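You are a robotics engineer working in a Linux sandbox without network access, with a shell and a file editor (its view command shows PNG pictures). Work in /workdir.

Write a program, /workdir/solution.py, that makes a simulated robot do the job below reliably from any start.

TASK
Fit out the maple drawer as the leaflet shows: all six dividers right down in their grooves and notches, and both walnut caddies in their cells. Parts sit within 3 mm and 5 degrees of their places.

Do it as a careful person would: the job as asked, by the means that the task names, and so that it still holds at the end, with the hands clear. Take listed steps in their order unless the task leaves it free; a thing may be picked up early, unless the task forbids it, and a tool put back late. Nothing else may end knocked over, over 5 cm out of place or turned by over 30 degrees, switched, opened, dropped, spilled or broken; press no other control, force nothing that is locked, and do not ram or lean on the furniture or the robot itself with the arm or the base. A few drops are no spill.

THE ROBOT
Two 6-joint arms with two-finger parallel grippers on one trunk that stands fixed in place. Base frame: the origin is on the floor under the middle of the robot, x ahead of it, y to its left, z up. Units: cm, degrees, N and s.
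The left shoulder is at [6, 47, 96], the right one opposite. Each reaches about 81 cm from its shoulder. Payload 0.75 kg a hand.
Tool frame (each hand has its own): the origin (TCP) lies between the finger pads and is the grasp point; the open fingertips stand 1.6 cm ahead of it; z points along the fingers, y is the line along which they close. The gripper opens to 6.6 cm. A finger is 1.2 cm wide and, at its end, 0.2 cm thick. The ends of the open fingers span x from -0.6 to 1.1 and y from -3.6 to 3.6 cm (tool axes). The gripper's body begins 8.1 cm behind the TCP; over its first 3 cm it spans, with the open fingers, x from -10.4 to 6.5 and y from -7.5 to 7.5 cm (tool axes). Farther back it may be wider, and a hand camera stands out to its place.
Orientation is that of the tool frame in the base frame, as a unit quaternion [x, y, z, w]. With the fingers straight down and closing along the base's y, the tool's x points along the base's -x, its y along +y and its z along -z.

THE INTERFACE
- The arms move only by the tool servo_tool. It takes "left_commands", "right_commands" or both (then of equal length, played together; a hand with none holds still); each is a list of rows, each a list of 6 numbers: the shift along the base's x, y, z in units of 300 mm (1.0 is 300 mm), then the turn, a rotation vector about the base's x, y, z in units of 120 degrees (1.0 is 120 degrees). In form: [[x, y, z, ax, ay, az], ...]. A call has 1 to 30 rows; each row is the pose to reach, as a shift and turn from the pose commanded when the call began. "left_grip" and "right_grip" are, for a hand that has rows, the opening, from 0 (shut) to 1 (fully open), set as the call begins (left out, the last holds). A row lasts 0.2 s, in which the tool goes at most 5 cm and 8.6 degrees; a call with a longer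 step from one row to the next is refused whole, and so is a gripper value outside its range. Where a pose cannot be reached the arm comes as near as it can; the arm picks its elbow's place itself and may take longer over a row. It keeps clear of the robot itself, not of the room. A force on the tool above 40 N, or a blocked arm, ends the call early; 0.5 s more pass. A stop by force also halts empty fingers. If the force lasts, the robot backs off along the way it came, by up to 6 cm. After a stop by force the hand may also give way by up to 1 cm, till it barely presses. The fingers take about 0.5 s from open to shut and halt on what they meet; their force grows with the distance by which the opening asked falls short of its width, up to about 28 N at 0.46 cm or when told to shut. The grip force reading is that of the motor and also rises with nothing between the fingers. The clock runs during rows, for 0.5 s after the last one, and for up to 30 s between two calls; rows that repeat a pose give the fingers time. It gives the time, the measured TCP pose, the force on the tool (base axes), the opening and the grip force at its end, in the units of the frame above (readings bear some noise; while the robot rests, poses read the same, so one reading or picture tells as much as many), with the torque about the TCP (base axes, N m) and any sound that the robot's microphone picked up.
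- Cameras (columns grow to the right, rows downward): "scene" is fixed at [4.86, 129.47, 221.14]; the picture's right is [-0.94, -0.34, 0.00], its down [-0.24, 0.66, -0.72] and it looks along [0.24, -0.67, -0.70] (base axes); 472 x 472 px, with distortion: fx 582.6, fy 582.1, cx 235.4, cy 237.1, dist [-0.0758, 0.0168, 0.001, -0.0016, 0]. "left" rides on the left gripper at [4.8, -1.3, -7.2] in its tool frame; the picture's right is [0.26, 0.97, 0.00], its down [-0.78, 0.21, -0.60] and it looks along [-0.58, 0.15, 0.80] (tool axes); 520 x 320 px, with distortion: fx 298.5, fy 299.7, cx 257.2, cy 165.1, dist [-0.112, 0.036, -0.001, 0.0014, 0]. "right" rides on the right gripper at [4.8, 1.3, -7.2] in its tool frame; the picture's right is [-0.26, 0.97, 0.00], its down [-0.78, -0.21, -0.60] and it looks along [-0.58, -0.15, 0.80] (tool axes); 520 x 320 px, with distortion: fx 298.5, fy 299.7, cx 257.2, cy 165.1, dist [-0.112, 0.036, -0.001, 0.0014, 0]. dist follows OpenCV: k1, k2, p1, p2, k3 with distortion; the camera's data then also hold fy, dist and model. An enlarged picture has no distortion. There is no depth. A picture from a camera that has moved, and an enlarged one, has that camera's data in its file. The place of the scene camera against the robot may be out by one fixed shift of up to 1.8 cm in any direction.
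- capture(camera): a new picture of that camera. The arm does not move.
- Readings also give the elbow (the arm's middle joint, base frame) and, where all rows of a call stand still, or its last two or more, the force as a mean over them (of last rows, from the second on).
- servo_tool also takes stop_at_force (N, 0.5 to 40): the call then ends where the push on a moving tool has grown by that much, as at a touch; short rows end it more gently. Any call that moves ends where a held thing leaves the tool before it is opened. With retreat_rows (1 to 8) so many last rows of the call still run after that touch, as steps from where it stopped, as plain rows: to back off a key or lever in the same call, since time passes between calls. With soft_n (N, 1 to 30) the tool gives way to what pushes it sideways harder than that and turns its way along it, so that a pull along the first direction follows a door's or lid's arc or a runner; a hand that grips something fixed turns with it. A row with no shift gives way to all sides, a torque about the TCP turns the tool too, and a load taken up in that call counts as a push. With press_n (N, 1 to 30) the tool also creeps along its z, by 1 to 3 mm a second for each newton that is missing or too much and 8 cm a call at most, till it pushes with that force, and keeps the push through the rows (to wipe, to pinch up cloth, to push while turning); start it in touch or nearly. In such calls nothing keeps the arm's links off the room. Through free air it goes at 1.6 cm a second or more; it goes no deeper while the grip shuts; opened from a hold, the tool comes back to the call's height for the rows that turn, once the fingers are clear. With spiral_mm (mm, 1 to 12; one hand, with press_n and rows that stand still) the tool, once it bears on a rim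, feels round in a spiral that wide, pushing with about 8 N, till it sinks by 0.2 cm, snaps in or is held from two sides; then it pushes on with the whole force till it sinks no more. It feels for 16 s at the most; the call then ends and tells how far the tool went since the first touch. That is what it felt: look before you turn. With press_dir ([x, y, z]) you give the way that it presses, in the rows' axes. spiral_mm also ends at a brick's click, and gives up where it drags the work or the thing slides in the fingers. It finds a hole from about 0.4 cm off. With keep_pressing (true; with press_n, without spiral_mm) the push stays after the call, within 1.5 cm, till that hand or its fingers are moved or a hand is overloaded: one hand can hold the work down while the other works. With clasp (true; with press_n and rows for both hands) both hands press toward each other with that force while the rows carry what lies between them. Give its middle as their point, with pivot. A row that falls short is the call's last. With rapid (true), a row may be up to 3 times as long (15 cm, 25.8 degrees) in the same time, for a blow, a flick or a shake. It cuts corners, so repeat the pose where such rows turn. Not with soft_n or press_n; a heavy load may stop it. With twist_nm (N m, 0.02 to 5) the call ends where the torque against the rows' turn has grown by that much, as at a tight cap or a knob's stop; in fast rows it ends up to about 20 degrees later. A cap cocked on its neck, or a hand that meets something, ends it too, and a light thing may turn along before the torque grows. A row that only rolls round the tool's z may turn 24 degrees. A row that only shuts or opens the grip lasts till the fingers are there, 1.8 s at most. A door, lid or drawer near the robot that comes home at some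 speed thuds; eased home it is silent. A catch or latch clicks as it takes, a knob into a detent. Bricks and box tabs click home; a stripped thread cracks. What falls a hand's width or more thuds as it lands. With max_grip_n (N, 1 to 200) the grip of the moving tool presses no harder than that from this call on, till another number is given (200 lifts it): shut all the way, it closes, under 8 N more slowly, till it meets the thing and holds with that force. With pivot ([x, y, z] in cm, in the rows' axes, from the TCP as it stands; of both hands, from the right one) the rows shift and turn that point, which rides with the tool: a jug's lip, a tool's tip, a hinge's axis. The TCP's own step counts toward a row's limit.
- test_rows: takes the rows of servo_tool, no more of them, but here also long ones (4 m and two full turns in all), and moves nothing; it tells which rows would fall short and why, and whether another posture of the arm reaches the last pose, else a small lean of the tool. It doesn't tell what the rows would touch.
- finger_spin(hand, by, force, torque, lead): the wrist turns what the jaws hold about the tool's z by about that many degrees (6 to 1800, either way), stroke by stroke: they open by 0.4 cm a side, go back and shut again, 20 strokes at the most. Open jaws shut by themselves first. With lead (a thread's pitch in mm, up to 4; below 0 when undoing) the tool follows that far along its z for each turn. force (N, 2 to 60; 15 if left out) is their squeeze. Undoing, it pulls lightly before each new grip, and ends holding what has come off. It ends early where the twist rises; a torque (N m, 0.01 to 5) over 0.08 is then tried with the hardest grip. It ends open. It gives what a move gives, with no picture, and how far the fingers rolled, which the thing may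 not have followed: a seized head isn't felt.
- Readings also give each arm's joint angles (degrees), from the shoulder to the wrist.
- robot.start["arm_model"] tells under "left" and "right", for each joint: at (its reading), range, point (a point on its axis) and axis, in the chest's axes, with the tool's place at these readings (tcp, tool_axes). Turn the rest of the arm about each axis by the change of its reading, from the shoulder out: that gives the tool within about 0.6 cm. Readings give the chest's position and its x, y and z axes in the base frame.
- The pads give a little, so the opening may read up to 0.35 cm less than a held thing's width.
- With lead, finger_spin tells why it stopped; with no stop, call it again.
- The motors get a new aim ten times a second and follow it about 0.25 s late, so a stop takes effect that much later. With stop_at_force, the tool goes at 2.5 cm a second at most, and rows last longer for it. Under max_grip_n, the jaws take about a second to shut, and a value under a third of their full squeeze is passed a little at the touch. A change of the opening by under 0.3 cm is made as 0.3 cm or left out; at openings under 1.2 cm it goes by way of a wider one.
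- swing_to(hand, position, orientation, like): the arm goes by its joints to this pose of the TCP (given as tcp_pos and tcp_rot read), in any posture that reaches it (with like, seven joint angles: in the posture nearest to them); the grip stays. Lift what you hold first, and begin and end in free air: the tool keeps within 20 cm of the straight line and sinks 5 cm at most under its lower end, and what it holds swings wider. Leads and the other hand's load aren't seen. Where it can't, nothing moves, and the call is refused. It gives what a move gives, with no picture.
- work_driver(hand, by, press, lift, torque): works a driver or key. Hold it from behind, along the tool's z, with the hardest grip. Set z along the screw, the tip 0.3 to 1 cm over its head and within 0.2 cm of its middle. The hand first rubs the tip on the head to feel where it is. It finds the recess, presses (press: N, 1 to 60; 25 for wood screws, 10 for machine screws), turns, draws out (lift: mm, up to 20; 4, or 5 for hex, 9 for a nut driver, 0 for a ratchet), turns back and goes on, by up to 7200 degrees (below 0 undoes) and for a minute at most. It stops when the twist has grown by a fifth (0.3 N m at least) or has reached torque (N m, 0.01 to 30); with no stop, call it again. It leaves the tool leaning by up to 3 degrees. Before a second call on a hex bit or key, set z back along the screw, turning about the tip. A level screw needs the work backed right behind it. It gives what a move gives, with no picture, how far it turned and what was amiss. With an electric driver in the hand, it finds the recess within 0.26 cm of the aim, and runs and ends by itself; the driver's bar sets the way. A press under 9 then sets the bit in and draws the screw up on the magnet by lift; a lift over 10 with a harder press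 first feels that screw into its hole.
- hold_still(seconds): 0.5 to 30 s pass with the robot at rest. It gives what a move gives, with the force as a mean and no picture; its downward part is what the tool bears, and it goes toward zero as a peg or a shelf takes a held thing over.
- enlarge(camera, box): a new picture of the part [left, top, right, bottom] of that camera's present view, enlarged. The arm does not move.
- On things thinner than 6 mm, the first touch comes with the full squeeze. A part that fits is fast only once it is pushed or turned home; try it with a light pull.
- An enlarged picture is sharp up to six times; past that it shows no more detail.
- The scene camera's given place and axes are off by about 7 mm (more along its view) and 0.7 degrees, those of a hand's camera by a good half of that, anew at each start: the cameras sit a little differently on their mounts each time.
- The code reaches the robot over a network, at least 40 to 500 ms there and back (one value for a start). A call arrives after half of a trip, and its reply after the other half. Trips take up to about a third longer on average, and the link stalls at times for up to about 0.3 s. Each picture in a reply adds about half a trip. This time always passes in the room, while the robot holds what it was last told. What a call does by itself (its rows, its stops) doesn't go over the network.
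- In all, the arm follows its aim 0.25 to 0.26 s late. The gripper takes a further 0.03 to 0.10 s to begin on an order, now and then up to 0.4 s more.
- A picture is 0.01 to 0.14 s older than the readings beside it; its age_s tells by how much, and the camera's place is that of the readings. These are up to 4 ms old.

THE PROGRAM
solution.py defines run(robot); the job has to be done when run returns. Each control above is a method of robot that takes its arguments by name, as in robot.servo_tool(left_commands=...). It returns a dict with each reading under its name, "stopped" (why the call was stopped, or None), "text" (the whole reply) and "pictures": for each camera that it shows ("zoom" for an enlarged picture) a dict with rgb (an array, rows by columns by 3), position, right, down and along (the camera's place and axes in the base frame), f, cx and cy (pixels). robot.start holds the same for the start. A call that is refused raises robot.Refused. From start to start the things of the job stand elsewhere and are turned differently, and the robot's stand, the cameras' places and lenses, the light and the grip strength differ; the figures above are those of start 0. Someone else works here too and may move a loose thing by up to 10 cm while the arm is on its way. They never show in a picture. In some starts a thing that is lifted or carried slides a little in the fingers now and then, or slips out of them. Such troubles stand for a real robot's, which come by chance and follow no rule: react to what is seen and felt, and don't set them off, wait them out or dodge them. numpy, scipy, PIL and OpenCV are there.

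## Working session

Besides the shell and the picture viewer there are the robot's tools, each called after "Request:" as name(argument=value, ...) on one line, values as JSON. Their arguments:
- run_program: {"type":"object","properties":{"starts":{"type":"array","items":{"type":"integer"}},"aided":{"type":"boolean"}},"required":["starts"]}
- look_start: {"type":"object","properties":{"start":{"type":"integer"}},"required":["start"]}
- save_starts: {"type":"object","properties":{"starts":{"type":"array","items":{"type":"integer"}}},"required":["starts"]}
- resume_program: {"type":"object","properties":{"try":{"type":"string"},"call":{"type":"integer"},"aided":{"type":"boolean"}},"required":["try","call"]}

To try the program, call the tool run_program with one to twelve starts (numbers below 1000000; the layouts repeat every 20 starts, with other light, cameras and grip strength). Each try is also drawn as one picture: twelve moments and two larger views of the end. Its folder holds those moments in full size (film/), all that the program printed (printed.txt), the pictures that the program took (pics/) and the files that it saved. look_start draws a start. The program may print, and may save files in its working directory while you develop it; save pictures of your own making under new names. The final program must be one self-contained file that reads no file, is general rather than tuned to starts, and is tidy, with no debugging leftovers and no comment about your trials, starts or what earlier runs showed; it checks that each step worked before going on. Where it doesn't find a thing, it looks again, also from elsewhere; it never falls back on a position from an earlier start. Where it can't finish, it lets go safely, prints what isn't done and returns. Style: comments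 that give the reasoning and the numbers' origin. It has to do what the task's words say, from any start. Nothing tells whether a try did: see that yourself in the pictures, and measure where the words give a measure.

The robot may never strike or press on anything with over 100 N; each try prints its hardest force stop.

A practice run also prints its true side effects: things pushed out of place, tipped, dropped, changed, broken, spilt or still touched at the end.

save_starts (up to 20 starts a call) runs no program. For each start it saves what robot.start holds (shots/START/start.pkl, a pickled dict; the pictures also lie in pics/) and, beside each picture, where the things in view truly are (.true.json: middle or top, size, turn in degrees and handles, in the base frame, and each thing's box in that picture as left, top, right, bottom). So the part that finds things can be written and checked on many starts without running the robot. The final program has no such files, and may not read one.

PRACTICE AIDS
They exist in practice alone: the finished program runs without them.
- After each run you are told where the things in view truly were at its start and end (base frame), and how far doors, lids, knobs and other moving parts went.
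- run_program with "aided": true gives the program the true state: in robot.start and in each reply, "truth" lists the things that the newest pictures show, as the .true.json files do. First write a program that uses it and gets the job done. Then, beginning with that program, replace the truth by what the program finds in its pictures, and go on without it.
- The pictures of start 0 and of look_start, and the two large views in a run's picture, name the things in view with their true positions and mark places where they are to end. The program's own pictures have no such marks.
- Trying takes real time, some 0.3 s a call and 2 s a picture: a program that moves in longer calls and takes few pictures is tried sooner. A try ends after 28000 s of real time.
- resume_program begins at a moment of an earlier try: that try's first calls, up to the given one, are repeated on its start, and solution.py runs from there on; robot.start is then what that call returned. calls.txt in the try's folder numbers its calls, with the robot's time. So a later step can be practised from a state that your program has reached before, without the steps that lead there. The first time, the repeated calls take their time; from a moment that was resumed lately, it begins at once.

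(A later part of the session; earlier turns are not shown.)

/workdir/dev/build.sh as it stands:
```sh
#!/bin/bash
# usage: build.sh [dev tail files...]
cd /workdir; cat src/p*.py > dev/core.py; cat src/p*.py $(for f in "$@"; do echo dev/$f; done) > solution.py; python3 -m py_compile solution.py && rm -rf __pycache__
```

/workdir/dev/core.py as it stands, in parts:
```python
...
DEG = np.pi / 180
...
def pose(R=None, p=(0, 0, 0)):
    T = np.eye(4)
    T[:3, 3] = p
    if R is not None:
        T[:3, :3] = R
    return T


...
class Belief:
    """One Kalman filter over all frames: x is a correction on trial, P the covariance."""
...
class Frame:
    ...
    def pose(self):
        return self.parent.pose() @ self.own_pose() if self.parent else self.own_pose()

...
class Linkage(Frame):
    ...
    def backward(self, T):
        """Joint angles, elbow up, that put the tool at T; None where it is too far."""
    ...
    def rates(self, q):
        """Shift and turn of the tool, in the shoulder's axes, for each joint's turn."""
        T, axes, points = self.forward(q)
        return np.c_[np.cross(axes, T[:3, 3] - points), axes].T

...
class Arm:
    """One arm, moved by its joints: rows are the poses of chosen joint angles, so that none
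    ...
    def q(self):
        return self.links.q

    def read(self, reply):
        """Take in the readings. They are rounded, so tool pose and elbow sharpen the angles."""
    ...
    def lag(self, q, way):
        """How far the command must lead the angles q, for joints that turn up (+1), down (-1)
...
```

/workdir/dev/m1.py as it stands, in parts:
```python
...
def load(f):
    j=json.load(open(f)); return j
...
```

Request:
run_program(starts=[4,5,15], aided=true)

```text
start 4: the program ran to its end; ended at 282 s after 136 calls; force stops 0; side effects: insert rail front is still touched; picture: runs/010_start4/film.png
truly, at the start (base frame, cm): four-notch divider middle [36.5, 21.0, 77.7], turned 0.0 degrees; long two-notch divider middle [36.5, 26.5, 77.7], turned 0.0 degrees; cross divider middle [36.5, -24.0, 77.7], turned 0.0 degrees; short divider middle [36.5, -35.0, 77.7], turned 0.0 degrees; walnut caddy middle [39.0, 34.2, 78.0], turned -43.0 degrees; cross divider middle [36.5, -29.5, 77.7], turned 0.0 degrees; short divider middle [36.5, -40.5, 77.7], turned 0.0 degrees; walnut caddy middle [50.7, 34.8, 78.0], turned 121.0 degrees; maple drawer middle [36.5, -1.5, 78.4], turned -90.0 degrees; drawer kit board middle [36.5, -1.5, 75.2], turned -90.0 degrees; drawer leaflet middle [71.3, -11.5, 87.3], turned -69.0 degrees
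truly, at the end (base frame, cm): four-notch divider middle [33.6, -2.0, 83.7], turned -90.0 degrees; long two-notch divider middle [36.5, 26.5, 77.7], turned 0.0 degrees; cross divider middle [36.5, -24.0, 77.7], turned 0.0 degrees; short divider middle [36.5, -35.0, 77.7], turned 0.0 degrees; walnut caddy middle [39.0, 34.2, 78.0], turned -43.0 degrees; cross divider middle [36.5, -29.5, 77.7], turned 0.0 degrees; short divider middle [36.5, -40.5, 77.7], turned 0.0 degrees; walnut caddy middle [50.7, 34.8, 78.0], turned 121.0 degrees; maple drawer middle [36.5, -1.5, 78.4], turned -90.0 degrees; drawer kit board middle [36.5, -1.5, 75.2], turned -90.0 degrees; drawer leaflet middle [71.3, -11.5, 87.3], turned -69.0 degrees
.85/77 cro:0.79/36 cro:0.87/28 0.1s
@  press    [ 3.7 13.1 -2.2] [  4.1  12.2 -18.1] -> [ 3.6 13.3 -2.7] [  4.1  12.  -18.8] lean -0.3 [ 0.02 -0.02  0.08 -0.    0.17 -0.08] [1.6, -2.1, -0.9] [-0.04, -0.04, 0.02] ([33.7, -2.0, 85.1], [81.8, 88.4])
  look 47 call 120 right f286 blur 0 dra:0.75/8 fou:0.84/99 0.1s
  look 48 call 121 scene f2365 blur 0 dra:0.82/19 fou:0.84/86 cro:0.82/36 cro:0.87/30 0.1s
@  press    [ 3.9 12.9 -1.4] [  4.3  12.1 -16.9] -> [ 3.8 12.8 -1.2] [  4.3  11.9 -17.2] lean -0.2 [ 0.05  0.05  0.11 -0.12  0.15  0.05] [1.6, -3.6, -0.2] [-0.01, 0.0, 0.0] ([33.6, -2.1, 85.0], [81.7, 88.2])
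  look 49 call 123 right f286 blur 0 dra!:0.70/6 fou:0.85/100 0.1s
  look 50 call 124 scene f2365 blur 0 dra:0.87/19 fou:0.82/84 cro:0.83/36 cro:0.87/28 0.1s
@  press    [ 2.8 12.5  4.3] [  3.3  11.7 -12.3] -> [ 4.3 12.8 -0.7] [ 4.4 11.6 -7.4] lean -2.0 [ 0.05  0.18 -0.67 -0.09  0.66  0.04] [0.8, -1.4, -1.3] [0.02, 0.02, -0.04] ([33.6, -2.0, 84.5], [81.6, 87.3])
  look 51 call 126 right f286 blur 0 dra!:0.68/6 fou:0.85/99 0.1s
  look 52 call 127 scene f2365 blur 0 dra:0.86/19 fou:0.84/85 cro:0.82/36 cro:0.87/28 0.1s
@  press    [ 5.  12.7 -0.8] [ 5.1 11.6 -7.3] -> [ 4.6 12.9 -0.7] [ 4.7 11.6 -7.4] lean -2.0 [-0.05  0.23 -0.25  0.06  0.33 -0.07] [0.8, 0.9, -1.7] [0.02, -0.01, 0.03] ([33.6, -2.0, 84.5], [81.6, 87.3])
  look 53 call 129 right f286 blur 0 dra:0.74/9 fou:0.86/119 0.1s
  look 54 call 130 scene f2365 blur 0 dra:0.79/22 fou:0.79/87 cro:0.81/39 cro:0.87/26 0.1s
@  press    [ 4.3 12.5  4.8] [ 4.4 10.8 -1.1] -> [ 5.2 12.8 -0.3] [ 5.2 10.4  4.2] lean -3.9 [ 0.03  0.34 -1.11 -0.22  1.11 -0.03] [2.3, -4.0, -0.1] [-0.22, -0.07, 0.05] ([33.5, -2.0, 83.9], [81.2, 86.6])
  look 55 call 132 right f286 blur 0 dra:0.77/11 fou:0.86/119 0.1s
  look 56 call 133 scene f2365 blur 0 dra:0.79/22 fou:0.82/86 cro:0.82/39 cro:0.87/26 0.1s
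@  press    [ 4.5 12.9 -0. ] [ 4.5 10.6  3.7] -> [ 4.9 12.9 -0.5] [ 5.  10.7  4.5] lean -4.1 [ 0.04  0.45 -0.85 -0.14  0.61 -0.02] [-0.4, -0.2, -0.7] [-0.05, -0.04, 0.03] ([33.6, -1.9, 83.9], [81.2, 86.6])
  look 57 call 135 right f286 blur 0 dra:0.78/11 fou:0.86/117 0.1s
  look 58 call 136 scene f2365 blur 0 dra:0.77/23 fou:0.77/89 cro:0.81/39 cro:0.87/26 0.1s
@  press    [ 5.4 13.3  0.6] [ 5.5 11.4  5.8] -> [ 5.7 13.4 -0.8] [ 5.8 11.5  7.4] lean -4.6 [ 0.02  0.41 -0.51 -0.04  0.42  0.  ] [0.2, -0.3, 0.1] [0.07, 0.02, 0.0] ([33.6, -2.0, 83.7], [80.8, 86.7])
[[-0.02 -0.45  0.6   0.07 -0.25 -0.04]
 [ 0.04 -0.04 -0.01 -0.03 -0.03  0.05]]

start 5: the program ran to its end; ended at 226 s after 133 calls; force stops 0; side effects: insert rail front is still touched; picture: runs/010_start5/film.png
truly, at the start (base frame, cm): four-notch divider middle [36.5, 21.0, 77.7], turned 0.0 degrees; long two-notch divider middle [36.5, 26.5, 77.7], turned 0.0 degrees; cross divider middle [36.5, -24.0, 77.7], turned 0.0 degrees; short divider middle [36.5, -35.0, 77.7], turned 0.0 degrees; walnut caddy middle [29.6, 40.7, 78.0], turned 136.0 degrees; cross divider middle [36.5, -29.5, 77.7], turned 0.0 degrees; short divider middle [36.5, -40.5, 77.7], turned 0.0 degrees; walnut caddy middle [48.1, 34.7, 78.0], turned -179.0 degrees; maple drawer middle [36.5, -1.5, 78.4], turned -90.0 degrees; drawer kit board middle [36.5, -1.5, 75.2], turned -90.0 degrees; drawer leaflet middle [66.7, 6.7, 87.3], turned -95.0 degrees
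truly, at the end (base frame, cm): four-notch divider middle [33.6, -2.0, 83.7], turned -90.0 degrees; long two-notch divider middle [36.5, 26.5, 77.7], turned 0.0 degrees; cross divider middle [36.5, -24.0, 77.7], turned 0.0 degrees; short divider middle [36.5, -35.0, 77.7], turned 0.0 degrees; walnut caddy middle [29.6, 40.7, 78.0], turned 136.0 degrees; cross divider middle [36.5, -29.5, 77.7], turned 0.0 degrees; short divider middle [36.5, -40.5, 77.7], turned 0.0 degrees; walnut caddy middle [48.1, 34.7, 78.0], turned -179.0 degrees; maple drawer middle [36.5, -1.5, 78.4], turned -90.0 degrees; drawer kit board middle [36.5, -1.5, 75.2], turned -90.0 degrees; drawer leaflet middle [66.7, 6.7, 87.3], turned -95.0 degrees
([33.6, -1.9, 85.0], [81.7, 88.4])
  look 47 call 117 right f341 blur 0 dra:0.83/13 two:0.86/18 fou:0.80/147 cro:0.82/29 cro:0.80/19 0.1s
  look 48 call 118 scene f1919 blur 0 dra:0.79/12 two!:0.86/6 fou:0.83/109 cro:0.88/11 0.1s
@  press    [ 2.3 10.7  1.9] [  2.7  12.3 -14.8] -> [ 2.7 10.8 -0.2] [  2.9  12.2 -12.5] lean -2.8 [-0.01  0.23 -0.78 -0.    0.48  0.16] [-0.6, 0.2, -1.3] [0.05, -0.01, 0.03] ([33.5, -1.9, 84.7], [81.6, 87.9])
  look 49 call 120 right f343 blur 0 dra:0.80/12 two:0.86/14 fou:0.80/148 cro:0.82/31 cro:0.86/18 0.1s
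  look 50 call 121 scene f1906 blur 0 dra:0.79/13 two!:0.62/7 fou:0.82/107 cro:0.87/11 0.1s
@  press    [ 3.6 11.6  0. ] [  3.8  12.7 -12. ] -> [ 3.7 11.5 -0.2] [  3.9  12.7 -11.9] lean -2.9 [ 0.02 -0.06  0.19 -0.05 -0.14  0.16] [-0.9, 0.8, -0.4] [0.0, -0.05, -0.02] ([33.5, -2.0, 84.7], [81.6, 87.8])
  look 51 call 123 right f346 blur 0 dra:0.80/15 two:0.81/12 fou:0.82/144 cro:0.82/32 cro:0.86/17 0.1s
  look 52 call 124 scene f1919 blur 0 dra:0.87/11 two!:0.86/6 fou:0.84/107 cro:0.87/12 0.1s
@  press    [ 4.3 11.7  2.6] [ 4.5 13.1 -8.9] -> [ 5.  11.8 -0.5] [ 5. 13. -6.] lean -4.0 [ 0.01 -0.18  0.34 -0.01 -0.1   0.16] [-1.2, 1.6, -1.4] [-0.03, -0.02, 0.01] ([33.6, -2.0, 84.4], [81.6, 87.3])
  look 53 call 126 right f350 blur 0 dra:0.79/13 two:0.86/8 fou:0.83/143 cro:0.82/31 cro:0.86/19 0.1s
  look 54 call 127 scene f1919 blur 0 dra:0.87/11 two:0.65/8 fou:0.85/111 cro:0.87/12 0.1s
@  press    [ 5.  11.7  3. ] [ 5.1 13.  -2.7] -> [ 5.7 11.9 -0.6] [ 5.7 12.9  0.9] lean -5.3 [ 0.   -0.29  0.38 -0.02 -0.07  0.16] [0.8, -0.9, -1.2] [0.02, 0.0, -0.01] ([33.6, -2.1, 84.1], [81.6, 86.7])
  look 55 call 129 right f357 blur 0 dra:0.73/13 two!:0.86/5 fou:0.82/142 cro:0.85/28 cro:0.86/16 0.1s
  look 56 call 130 scene f1919 blur 0 dra:0.86/11 two!:0.86/6 fou:0.85/117 cro:0.86/15 0.1s
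@  press    [ 3.4 10.9  6.5] [ 3.4 10.4  5.7] -> [ 4.2 11.2 -0.9] [ 4.5 10.1 12.5] lean -7.9 [-0.02 -0.12 -0.65 -0.05  0.25 -0.14] [-2.4, 1.9, -1.3] [0.01, -0.03, 0.0] ([33.4, -1.8, 83.5], [80.4, 86.7])
  look 57 call 132 right f354 blur 0 dra:0.72/12 fou:0.82/139 cro:0.80/32 cro:0.86/20 0.1s
  look 58 call 133 scene f1933 blur 0 dra:0.87/12 two:0.54/8 fou:0.82/116 cro:0.87/14 0.1s
@  press    [ 5.9 12.6 -4.1] [ 6.3 13.1 11.7] -> [ 5.8 12.5 -3.8] [ 6.2 13.  11.7] lean -7.9 [ 0.03  0.02 -0.04  0.1   0.08  0.14] [-1.6, 3.8, -1.8] [-0.02, 0.0, 0.01] ([33.6, -2.0, 83.7], [80.5, 87.0])
[[ 0.   -0.25  0.22  0.02 -0.2  -0.01]
 [-0.02  0.01 -0.02 -0.04  0.04 -0.08]]

start 15: the program ran to its end; ended at 235 s after 131 calls; force stops 0; side effects: insert rail front is still touched; picture: runs/010_start15/film.png
truly, at the start (base frame, cm): four-notch divider middle [36.5, 21.0, 77.7], turned 0.0 degrees; long two-notch divider middle [36.5, 26.5, 77.7], turned 0.0 degrees; cross divider middle [36.5, -24.0, 77.7], turned 0.0 degrees; short divider middle [36.5, -35.0, 77.7], turned 0.0 degrees; walnut caddy middle [31.5, 42.2, 78.0], turned 12.0 degrees; cross divider middle [36.5, -29.5, 77.7], turned 0.0 degrees; short divider middle [36.5, -40.5, 77.7], turned 0.0 degrees; walnut caddy middle [47.7, 34.7, 78.0], turned -18.0 degrees; maple drawer middle [36.5, -1.5, 78.4], turned -90.0 degrees; drawer kit board middle [36.5, -1.5, 75.2], turned -90.0 degrees
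truly, at the end (base frame, cm): four-notch divider middle [33.5, -1.9, 83.8], turned -90.0 degrees; long two-notch divider middle [36.5, 26.5, 77.7], turned 0.0 degrees; cross divider middle [36.5, -24.0, 77.7], turned 0.0 degrees; short divider middle [36.5, -35.0, 77.7], turned 0.0 degrees; walnut caddy middle [31.5, 42.2, 78.0], turned 12.0 degrees; cross divider middle [36.5, -29.5, 77.7], turned 0.0 degrees; short divider middle [36.5, -40.5, 77.7], turned 0.0 degrees; walnut caddy middle [47.7, 34.7, 78.0], turned -19.0 degrees; maple drawer middle [36.5, -1.5, 78.4], turned -90.0 degrees; drawer kit board middle [36.5, -1.5, 75.2], turned -90.0 degrees; drawer leaflet middle [67.7, -1.3, 87.3], turned -90.0 degrees
.1] -> [ 3.1 12.8 -3.9] [  3.5  13.  -20.4] lean 0.3 [ 0.02  0.11  0.1   0.16 -0.03 -0.12] [-0.4, -0.4, -0.7] [0.02, 0.02, 0.01] ([33.7, -2.0, 85.3], [82.0, 88.5])
  look 47 call 115 right f394 blur 0 dra:0.80/39 two:0.73/20 fou:0.81/125 0.1s
  look 48 call 116 scene f2800 blur 0 dra:0.83/27 fou:0.76/34 cro:0.87/40 cro:0.87/19 0.1s
@  press    [ 3.7 11.5 -1.1] [  4.1  12.8 -16.7] -> [ 3.6 11.5 -1.5] [  4.   12.9 -17.1] lean 0.3 [-0.    0.16 -0.15 -0.03  0.24  0.09] [1.0, -2.3, -0.1] [0.0, 0.03, 0.02] ([33.6, -2.0, 85.0], [81.8, 88.2])
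  look 49 call 118 right f396 blur 0 dra:0.83/37 two:0.76/21 fou:0.81/126 0.1s
  look 50 call 119 scene f2771 blur 0 dra:0.84/27 fou:0.81/34 cro:0.82/40 cro:0.87/19 0.1s
@  press    [ 2.9 11.9  1.6] [  3.3  11.6 -14.5] -> [ 3.1 11.7 -0.2] [  3.3  11.8 -12.5] lean -0.3 [ 0.01  0.29 -0.5  -0.04  0.35 -0.2 ] [1.5, -1.0, -1.0] [0.02, -0.03, -0.01] ([33.5, -1.9, 84.7], [81.7, 87.7])
  look 51 call 121 right f397 blur 0 dra:0.84/34 two:0.70/19 fou:0.81/125 0.2s
  look 52 call 122 scene f2771 blur 0 dra:0.84/27 fou:0.83/31 cro:0.82/39 cro:0.87/19 0.1s
@  press    [ 3.6 11.6  0.9] [  3.8  12.8 -11. ] -> [ 4.  11.6 -0.4] [ 4.2 12.9 -9.6] lean -0.9 [-0.    0.3  -0.28  0.05  0.24 -0.01] [0.4, -2.1, -0.5] [0.05, 0.02, 0.01] ([33.6, -2.0, 84.5], [81.7, 87.4])
  look 53 call 124 right f398 blur 0 dra:0.84/32 two:0.79/14 fou:0.80/125 0.1s
  look 54 call 125 scene f2771 blur 0 dra:0.83/26 fou:0.81/33 cro:0.88/37 cro:0.87/16 0.1s
@  press    [ 3.7 11.1  3.8] [ 3.9 12.4 -6.6] -> [ 4.1 11.2 -1.1] [ 4.1 12.1 -1.9] lean -2.6 [ 0.02  0.01  0.04 -0.07 -0.11  0.02] [-2.0, 3.2, -1.0] [-0.07, -0.08, 0.04] ([33.5, -1.9, 84.2], [81.7, 86.8])
  look 55 call 127 right f403 blur 0 dra:0.85/32 two:0.78/14 fou:0.81/125 0.2s
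  look 56 call 128 scene f2690 blur 0 dra:0.87/24 fou:0.81/33 cro:0.85/43 cro:0.83/21 0.1s
@  press    [ 3.5 11.5  1.2] [ 3.5 12.6 -0.2] -> [ 3.7 11.6 -3. ] [ 3.8 12.3  4. ] lean -4.1 [ 0.05  0.1  -0.05  0.05 -0.16  0.08] [-1.0, 3.2, -1.1] [-0.03, -0.06, 0.0] ([33.6, -1.8, 84.0], [81.2, 86.9])
  look 57 call 130 right f405 blur 0 dra:0.86/30 two:0.64/10 fou:0.82/129 0.2s
  look 58 call 131 scene f2664 blur 0 dra:0.86/23 fou:0.84/33 cro:0.83/44 cro:0.87/20 0.1s
@  press    [ 4.5 10.9 -0.9] [ 4.6 11.7  6.7] -> [ 4.4 11.1 -0.7] [ 4.5 11.8  6.2] lean -4.0 [-0.07  0.21 -0.23  0.11  0.07 -0.07] [-1.1, 1.3, -1.1] [0.04, 0.02, -0.01] ([33.5, -1.9, 83.8], [80.9, 86.7])
[[-0.02 -0.21  0.15 -0.02 -0.09 -0.05]
 [ 0.05  0.01 -0.09 -0.04 -0.05  0.05]]
```

```bash
cd /workdir/runs; for s in 4 5 15; do echo == $s; grep -E '^@|DEPTH|opening' 010_start$s/printed.txt | grep -v press | sed -E 's/ +/ /g; s/\[ /[/g' | cut -c1-200; done
```

```text
== 4
DEPTH 1.0
 opening 0.5 [0.95 -0.53 0.97 -0.02 -0.18 -0.13]
@ high [-1.4 5.1 -32.3] [-1.4 1. -30.8] -> [-1.9 5.8 -31.4] [-1.9 0.8 -31.5] lean 0.3 [0.27 0.52 -0.31 0.14 0.18 -0.5 ] [-1.7, 1.9, -0.4] [-0.01, 0.02, 0.04] ([32.7, -1.3, 87.2], [84.7, 89.7])
@ hov 0 [-1.6 -0.6 -3.5] [-1.3 -1.4 -17.7] -> [-1.7 -0.8 -3.5] [-1.4 -1.2 -18. ] lean 0.3 [-0.06 -0.09 -0.01 -0.02 -0. -0.18] [0.1, 0.3, -1.5] [-0.03, -0.03, 0.03] ([32.3, -1.4, 85.1], [81.9, 88.3])
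@ in [-1.9 -0.6 5.6] [-1.6 -0.8 -7.7] -> [-1.4 0.1 5.4] [-1.2 -0.8 -7. ] lean 0.1 [-0.01 0.18 -0.3 -0.09 0.13 -0.04] [0.9, -1.2, -0.5] [0.01, 0.04, 0.02] ([32.4, -1.5, 84.1], [81.1, 87.2])
@ hov 0.15 [-2.8 1.9 -4.1] [-2.5 1.9 -19.3] -> [-2.1 1.9 -4.4] [-1.8 1.5 -18.9] lean 0.3 [-0.01 0. -0.03 -0.04 0.24 0. ] [1.5, -2.8, -1.2] [0.03, 0.0, 0.03] ([32.6, -1.6, 85.2], [82.0, 88.4])
@ in [-0.3 -0.1 4.4] [0. 1.2 -8.4] -> [-0.2 -0.4 3.5] [0. 1.2 -7.9] lean 0.5 [0.02 0.27 -0.29 -0.09 -0.21 -0.19] [-1.9, 2.6, -0.9] [-0.03, -0.06, 0.01] ([32.5, -1.4, 84.3], [81.2, 87.4])
@ hov -0.15 [-1.4 -0.5 -6.6] [-1.1 -1.5 -19.2] -> [-1.5 -0.7 -6.8] [-1.2 -1.2 -19.5] lean 0.5 [0.05 0.09 -0.01 -0.06 0.05 -0.09] [-0.2, 1.4, -1.7] [-0.02, -0.04, 0.0] ([32.3, -1.5, 85.4], [82.2, 88.5]
@ in [-2.9 -1.4 5.5] [-2.5 -1.5 -8.6] -> [-2.8 -0.7 5.9] [-2.4 -1.8 -8.5] lean 0.5 [0.04 0.25 -0.34 0.06 0.03 0.02] [-1.5, 4.1, -1.6] [-0.01, -0.03, 0.05] ([32.3, -1.4, 84.2], [81.0, 87.4])
@ hov 0.22 [-2.6 1.6 -7.2] [-2.3 2. -21.5] -> [-2.7 1.6 -7.6] [-2.4 1.4 -21.5] lean 0.6 [-0.05 0.09 0.2 -0.03 -0.19 -0.11] [-1.4, 2.7, -1.3] [-0.02, -0.04, 0.03] ([32.6, -1.6, 85.5], [82.2, 88.7])
@ in [-3.5 1.7 6.5] [-3.1 1.1 -9. ] -> [-3.6 2.6 7.8] [-3.1 0.7 -10. ] lean 0.2 [-0.04 -0.02 0.1 -0.3 0.15 0.14] [-1.6, 1.5, -0.7] [-0.17, -0.01, -0.01] ([32.6, -1.7, 84.2], [80.8, 87.5])
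@ hov -0.22 [-1.9 -1.8 -6. ] [-1.6 -2.3 -19.1] -> [-2. -1.4 -6.1] [-1.8 -2.4 -19.1] lean 0.2 [0.03 0.13 -0.14 -0.05 0.08 -0.04] [-1.5, 1.9, -1.0] [-0.03, -0.02, -0.02] ([32.2, -1.4, 85.3], [82.2, 88.4
@ in [-3.7 -2.3 5.6] [-3.4 -1.4 -9.3] -> [-2.1 -2.1 -1.1] [-2.1 -1.6 -2.4] lean -2.3 [0.09 0.26 -0.31 0.09 -0.15 0.25] [0.2, 1.6, -1.1] [0.04, 0.05, -0.01] ([32.2, -1.3, 84.2], [81.7, 86.8])
@ hov 0.1 [-1.9 1.7 -5. ] [-1.6 1.9 -18.7] -> [-1.9 1.8 -4.8] [-1.6 1.7 -18.8] lean -2.4 [0.05 -0.13 0.24 -0.02 -0.12 0.03] [-0.3, 2.5, -0.6] [-0.04, -0.04, -0.02] ([32.6, -1.6, 85.2], [82.0, 88.4])
@ in [-1.1 -0.5 2.7] [-0.8 -1.4 -10.4] -> [0.1 0.5 -2.5] [0.1 -1.9 -5.1] lean -0.4 [-0.16 0.47 -0.31 0.03 -0.25 0.02] [-2.7, 4.4, -0.4] [-0.04, 0.0, -0.01] ([32.3, -1.5, 84.4], [81.8, 87.0])
@ rim [4.4 12.6 -5.7] [4.8 13.1 -21.5] -> [4.1 12.5 -4.7] [4.6 12.6 -21.1] lean -0.3 [0.03 -0.36 0.91 -0.05 -0.34 0.12] [2.7, -4.8, -0.2] [0.07, 0.03, -0.02] ([33.7, -2.1, 85.3], [82.0, 88.7])
== 5
DEPTH 1.8
 opening 0.53 [-0.01 0.3 0.29 0.1 0.11 0.03]
@ high [0.5 2.3 -34.6] [0.5 0.9 -32.5] -> [1.6 4. -35.5] [1.6 1.9 -31.7] lean -0.3 [0.14 0.39 0.35 -0.06 -0.34 -0.13] [-1.0, 2.4, -0.5] [0.03, -0.03, -0.01] ([32.6, -1.6, 87.5], [84.8, 90.2])
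@ hov 0 [-1.1 -0.1 -4.8] [-0.8 0.1 -17.4] -> [-1.2 -0.2 -5.3] [-0.9 0.3 -17.7] lean -0.3 [0.03 -0.03 -0.05 -0.14 0.17 0.08] [1.6, -2.8, -0.4] [0.02, -0.02, -0.01] ([32.4, -1.5, 85.3], [82.1, 88.4])
@ in [-1.6 0.1 7.3] [-1.3 0.2 -6.6] -> [-1.5 0.5 6.4] [-1.3 -0.2 -5.5] lean -0.7 [0.04 -0.23 0.22 -0.06 -0.08 0.06] [0.0, -0.6, 0.3] [-0.02, -0.05, 0.04] ([32.4, -1.5, 84.1], [80.9, 87.2])
@ hov 0.15 [-1.5 1.5 -2.7] [-1.2 1. -15.4] -> [-1.8 1.6 -2.8] [-1.5 1.3 -15.2] lean -0.6 [0. -0.24 0.05 -0.02 0.02 0.08] [2.2, -4.4, -0.9] [0.05, 0.02, 0.03] ([32.5, -1.6, 85.0], [81.9, 88.1])
@ in [-0.3 0.9 5.1] [-0.1 0.6 -5.8] -> [-0.1 0.6 5.2] [0.1 0.7 -5.9] lean -0.7 [-0.02 -0.22 0.33 0.05 -0.66 0.01] [-0.8, 2.8, -1.2] [-0.04, -0.06, 0.01] ([32.4, -1.4, 84.2], [81.1, 87.2])
@ hov -0.15 [-1.5 -1.8 -6.6] [-1.3 -0.7 -19.6] -> [-1.5 -1.7 -6.5] [-1.2 -0.1 -19.8] lean -0.6 [0.01 0.11 -0.03 0. 0.02 0.17] [0.9, -1.3, 0.1] [0.05, -0.01, -0.01] ([32.2, -1.5, 85.4], [82.3, 88.6])
@ in [-0.8 -0.3 7.4] [-0.5 -1.2 -6.7] -> [-0.7 0.2 6.4] [-0.5 -1.6 -5.8] lean -0.9 [0.01 -0.49 0.72 0.04 -0.29 -0.17] [2.5, -3.5, -0.6] [0.05, -0.02, 0.01] ([32.3, -1.5, 84.1], [80.9, 87.2])
@ hov 0.22 [-1. 3.3 -5.6] [-0.8 2.6 -18.5] -> [-1.9 3.6 -5.3] [-1.6 2.8 -18.3] lean -1.0 [0.05 -0.05 0.13 0.06 -0.17 0.13] [0.8, -3.4, 0.5] [0.07, 0.01, 0.02] ([32.7, -1.6, 85.3], [82.1, 88.4])
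@ in [-1.7 1.2 7.4] [-1.3 2.7 -6.9] -> [-0.9 0.8 6.7] [-0.6 2.7 -6.5] lean -0.8 [0.03 0.06 -0.34 -0.11 0.37 -0.21] [1.5, -2.3, -0.3] [0.05, 0.0, 0.0] ([32.5, -1.5, 84.1], [80.9, 87.2])
@ hov -0.22 [-2.4 -3.7 -1.8] [-2. -3.6 -17.1] -> [-2.8 -4. -2.3] [-2.4 -3.1 -17.6] lean -0.7 [-0.03 -0.21 0.04 -0.12 -0.16 -0.01] [-0.3, 0.8, -1.0] [-0.01, -0.05, 0.0] ([32.0, -1.3, 85.1], [81.8, 88.4
@ in [-1.2 -1.9 3.3] [-0.9 -2.3 -9.5] -> [0. -1.8 -0.3] [0.1 -2.4 -5.4] lean -2.1 [0.03 0.12 0.21 -0.11 -0.22 -0.02] [-0.8, 1.0, 0.0] [0.06, 0.0, -0.01] ([32.2, -1.5, 84.4], [81.6, 87.1])
@ hov 0.1 [0.4 0.3 -6. ] [0.7 0.7 -18.6] -> [-0.2 0.7 -5.9] [0. 1.4 -18.4] lean -2.1 [0.07 0.23 -0.38 -0.05 -0.05 0.03] [-0.8, 0.8, 0.0] [0.03, 0.02, -0.02] ([32.5, -1.5, 85.3], [82.1, 88.5])
@ in [-1.6 0.7 3. ] [-1.3 1.9 -10.2] -> [-0.8 0.5 2.8] [-0.5 1.1 -10.2] lean -2.1 [0.04 0.02 0.51 -0.03 -0.64 -0.18] [-2.5, 3.3, -0.5] [-0.04, -0.03, -0.01] ([32.4, -1.5, 84.5], [81.3, 87.6])
@ rim [2.5 11.5 -2.6] [3. 10.5 -20.1] -> [3. 12.1 -2.5] [3.5 11. -19.8] lean -2.1 [-0.01 -0.17 0.06 -0.11 -0.13 -0.14] [0.9, -0.8, -0.5] [-0.01, -0.04, -0.03] ([33.5, -2.0, 85.2], [81.9, 88.5])
== 15
DEPTH 2.6
 opening 0.51 [0.31 -0.84 0.55 -0.16 0. -0. ]
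@ high [-1.9 4.1 -34.5] [-1.9 0.1 -32.3] -> [-0.3 2.7 -32.8] [-0.2 -2.5 -33.3] lean 0.5 [0.31 0.82 -0.38 0.02 0.04 -0.45] [-1.5, 3.1, -0.4] [-0.04, 0.02, 0.02] ([32.3, -1.5, 87.4], [84.9, 90.0])
@ hov 0 [-2.3 -1.1 -0.4] [-1.9 -0.8 -16.2] -> [-2.1 -0.9 -0.8] [-1.8 -1.1 -16.4] lean 0.5 [-0.01 -0.37 0.18 -0.1 -0.19 0.04] [0.3, -0.5, -1.7] [0.01, 0.05, 0.01] ([32.3, -1.4, 85.0], [81.8, 88.2])
@ in [-2.1 0.3 5.5] [-1.8 0.3 -9.6] -> [-2. 0.2 4.6] [-1.7 -0. -10. ] lean 0.4 [-0.01 -0.11 0.43 0.15 -0.53 -0.03] [-1.5, 3.1, 0.2] [-0.03, 0.0, -0.01] ([32.5, -1.6, 84.2], [81.1, 87.3])
@ hov 0.15 [-1.9 0.6 -4. ] [-1.6 1.3 -18. ] -> [-2. 0.7 -3.7] [-1.7 1.1 -17.7] lean 0.4 [0.01 -0.04 -0.05 -0.13 0.07 -0.06] [1.2, -2.0, -0.3] [0.02, -0.01, 0.02] ([32.5, -1.6, 85.2], [81.9, 88.4])
@ in [-1.5 1.3 5.4] [-1.2 1.7 -8.1] -> [-1.3 0.9 4.4] [-1.1 2. -7.7] lean 0.6 [-0.01 0.08 -0.04 0.05 -0.05 -0.1 ] [0.4, -1.0, -0.6] [0.04, 0.04, 0.01] ([32.5, -1.5, 84.3], [81.2, 87.4])
@ hov -0.15 [-1.3 -0.9 -3.9] [-1. -0.7 -18.2] -> [-1.8 -1.2 -3.4] [-1.4 -1.1 -19.1] lean 0.9 [-0.01 -0.24 0.34 0.11 -0.15 0. ] [0.9, -1.4, -1.2] [-0.05, -0.04, -0.01] ([32.3, -1.5, 85.2], [82.0, 88.4]
@ in [-0.8 -2.3 3.7] [-0.6 -1.9 -8.7] -> [-0.3 -2.2 0.5] [-0.2 -1.9 -5.5] lean -0.3 [-0.05 0.18 -0.03 -0.13 0.03 0.04] [-0.8, 2.7, -0.4] [-0.17, -0.01, 0.04] ([32.2, -1.5, 84.3], [81.6, 87.1])
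@ hov 0.22 [-2. 2. -5.4] [-1.7 2.1 -19.6] -> [-2.1 2. -5.2] [-1.8 1.7 -19.7] lean -0.4 [0.01 0.03 0.05 -0.09 -0.04 0.02] [0.6, -1.7, -0.2] [-0.03, -0.04, 0.02] ([32.6, -1.6, 85.3], [82.0, 88.6])
@ in [-2.3 2.2 5.8] [-2. 3.2 -9.2] -> [-2.2 1.3 3.6] [-2.1 3.8 -6.9] lean 0.5 [0.02 0.13 -0.08 -0.02 0.22 -0.16] [1.9, -3.3, -1.4] [0.03, 0.01, -0.03] ([32.6, -1.6, 84.3], [81.2, 87.3])
@ hov -0.22 [-3.7 -1.8 -5.4] [-3.3 -2.7 -20.2] -> [-4.2 -2.3 -5. ] [-3.8 -2.5 -20.4] lean 0.6 [0.04 0.27 -0.38 0.08 -0.03 -0.1 ] [-0.6, 1.7, -0.6] [0.02, -0.02, -0.01] ([32.1, -1.2, 85.4], [82.1, 88.6
@ in [-0.6 -1.5 4.1] [-0.4 -1.7 -8.1] -> [-0.2 -0.3 1.9] [-0.1 -2.4 -5.5] lean -0.3 [0.02 0.05 0.16 -0.04 0.09 -0. ] [1.3, -2.1, -0.5] [0.05, -0.02, 0.03] ([32.2, -1.5, 84.3], [81.4, 87.2])
@ hov 0.1 [-2.2 0.4 -2.9] [-1.9 1. -16.6] -> [-2.2 0.7 -4.1] [-2. 0. -15.8] lean 0.1 [-0.02 -0.16 0. -0.06 0.15 -0.08] [3.1, -4.3, -0.2] [0.06, 0.04, 0.02] ([32.4, -1.6, 85.1], [81.9, 88.2])
@ in [-1.2 0.3 4.4] [-0.9 -0.8 -9. ] -> [-1.3 0.2 3.9] [-1.1 -0.7 -8.6] lean 0.2 [-0.04 0.23 -0.16 -0.15 -0.2 0.21] [0.7, 0.4, -0.6] [0.0, -0.01, 0.02] ([32.4, -1.5, 84.3], [81.2, 87.5])
@ rim [2. 10.6 -3.7] [2.4 10.6 -20.8] -> [2.1 10.3 -4. ] [2.6 11.1 -21.8] lean 0.4 [0.02 0.09 -0.32 -0.19 0.02 0.03] [-1.4, 2.3, -0.9] [-0.02, 0.01, 0.01] ([33.5, -1.9, 85.3], [82.0, 88.6])
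```

```bash
cd /workdir/dev; cat > t17.py <<'E'
import pickle,numpy as np,sys
exec(open('core.py').read())
np.set_printoptions(precision=3,suppress=True,linewidth=200)
class Fake:
    def __init__(s,d): s.start=d
def series(run,name):
    L=pickle.load(open(run+'/log.pkl','rb')); a=Arm(Fake(L['start']),name,Belief(),[]); T=None; out=[]
    for n,kw,r in L['calls']:
        if n=='swing_to' and kw['hand']==name: T=pose(Rotation.from_quat(kw['orientation']).as_matrix(),np.array(kw['position'])-a.shoulder)
        elif n=='servo_tool' and name+'_commands' in kw:
            row=np.array(kw[name+'_commands'][-1]); T=pose(cv2.Rodrigues(row[3:]*120*DEG)[0]@T[:3,:3],T[:3,3]+row[:3]*30)
        elif n!='servo_tool' or T is None: continue
        a.read(r); aim=a.links.backward(T); J=a.links.rates(a.q)
        tau=J.T@np.r_[np.array(r[name+'_force'])/100,r[name+'_wrist_torque']]
        out.append((r['time_s'],name+'_commands' in kw,aim,a.q.copy(),tau,a.lag(a.q,0)))
    return out
if __name__=='__main__':
  for run,name in (('008_start3','right'),('008_start7','right'),('008_start14','right'),('010_start4','left'),('010_start5','left'),('010_start15','left')):
    o=[x for x in series('../runs/'+run,name) if x[1]][-(110 if '008' in run else 38):]
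    e=np.array([x[2]-x[3] for x in o])/DEG; tau=np.array([x[4] for x in o]); print(run)
    K=[];R=[];S=[];Z0=[]
    for j in range(6):
        A=np.c_[e[:,j],np.ones(len(e))]; c=np.linalg.lstsq(A,tau[:,j],rcond=None)[0]; K.append(c[0]); R.append((tau[:,j]-A@c).std()); S.append(tau[:,j].std()); Z0.append(-c[1]/c[0])
    print('  K Nm/deg',np.array(K),'resid',np.array(R),'sd',np.array(S),'\n  zero-torque error',np.array(Z0),'model sag',np.mean([x[5] for x in o],0)/DEG)
E
./build.sh; python3 t17.py
```

```text
008_start3
  K Nm/deg [-0.385 -0.462 -0.096 -0.228 -0.523 -0.091] resid [0.286 0.416 0.66  0.119 0.387 0.028] sd [0.296 0.505 0.66  0.123 0.417 0.036] 
  zero-torque error [-0.027 -0.841  0.257 -0.035 -0.217 -0.007] model sag [ 0.    -1.211 -0.6   -0.154 -0.08   0.   ]
008_start7
  K Nm/deg [-0.648 -0.522 -0.792 -0.477 -0.793 -0.066] resid [0.295 0.387 0.622 0.134 0.399 0.031] sd [0.335 0.5   0.665 0.151 0.443 0.034] 
  zero-torque error [ 0.005 -0.877 -0.589 -0.096 -0.14   0.076] model sag [ 0.    -1.211 -0.6   -0.154 -0.08   0.   ]
008_start14
  K Nm/deg [-0.383 -0.543 -0.662 -0.367 -0.785 -0.1  ] resid [0.277 0.351 0.467 0.121 0.287 0.029] sd [0.296 0.473 0.488 0.13  0.317 0.036] 
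  zero-torque error [ 0.108 -1.013 -0.548 -0.079 -0.252  0.04 ] model sag [ 0.    -1.212 -0.6   -0.154 -0.08   0.   ]
010_start4
  K Nm/deg [-0.716  0.341 -0.764 -0.344 -0.469 -0.045] resid [0.279 0.513 0.721 0.1   0.551 0.025] sd [0.286 0.524 0.782 0.104 0.563 0.026] 
  zero-torque error [-0.037 -2.566 -0.2    0.031 -0.146  0.137] model sag [ 0.    -1.341 -0.6   -0.01  -0.08   0.   ]
010_start5
  K Nm/deg [ 0.801 -0.152 -0.221 -0.209 -1.183 -0.002] resid [0.279 0.48  0.71  0.104 0.421 0.022] sd [0.282 0.482 0.713 0.106 0.509 0.022] 
  zero-torque error [-0.058  0.727 -0.001  0.023 -0.218  0.084] model sag [ 0.    -1.347 -0.6    0.014 -0.08   0.   ]
010_start15
  K Nm/deg [-0.568  0.201 -1.165  0.038 -1.203  0.001] resid [0.24  0.365 0.631 0.097 0.435 0.022] sd [0.244 0.37  0.692 0.097 0.504 0.022] 
  zero-torque error [ -0.096  -3.44   -0.406   0.537  -0.141 -12.486] model sag [ 0.    -1.338 -0.6    0.014 -0.08   0.   ]
```

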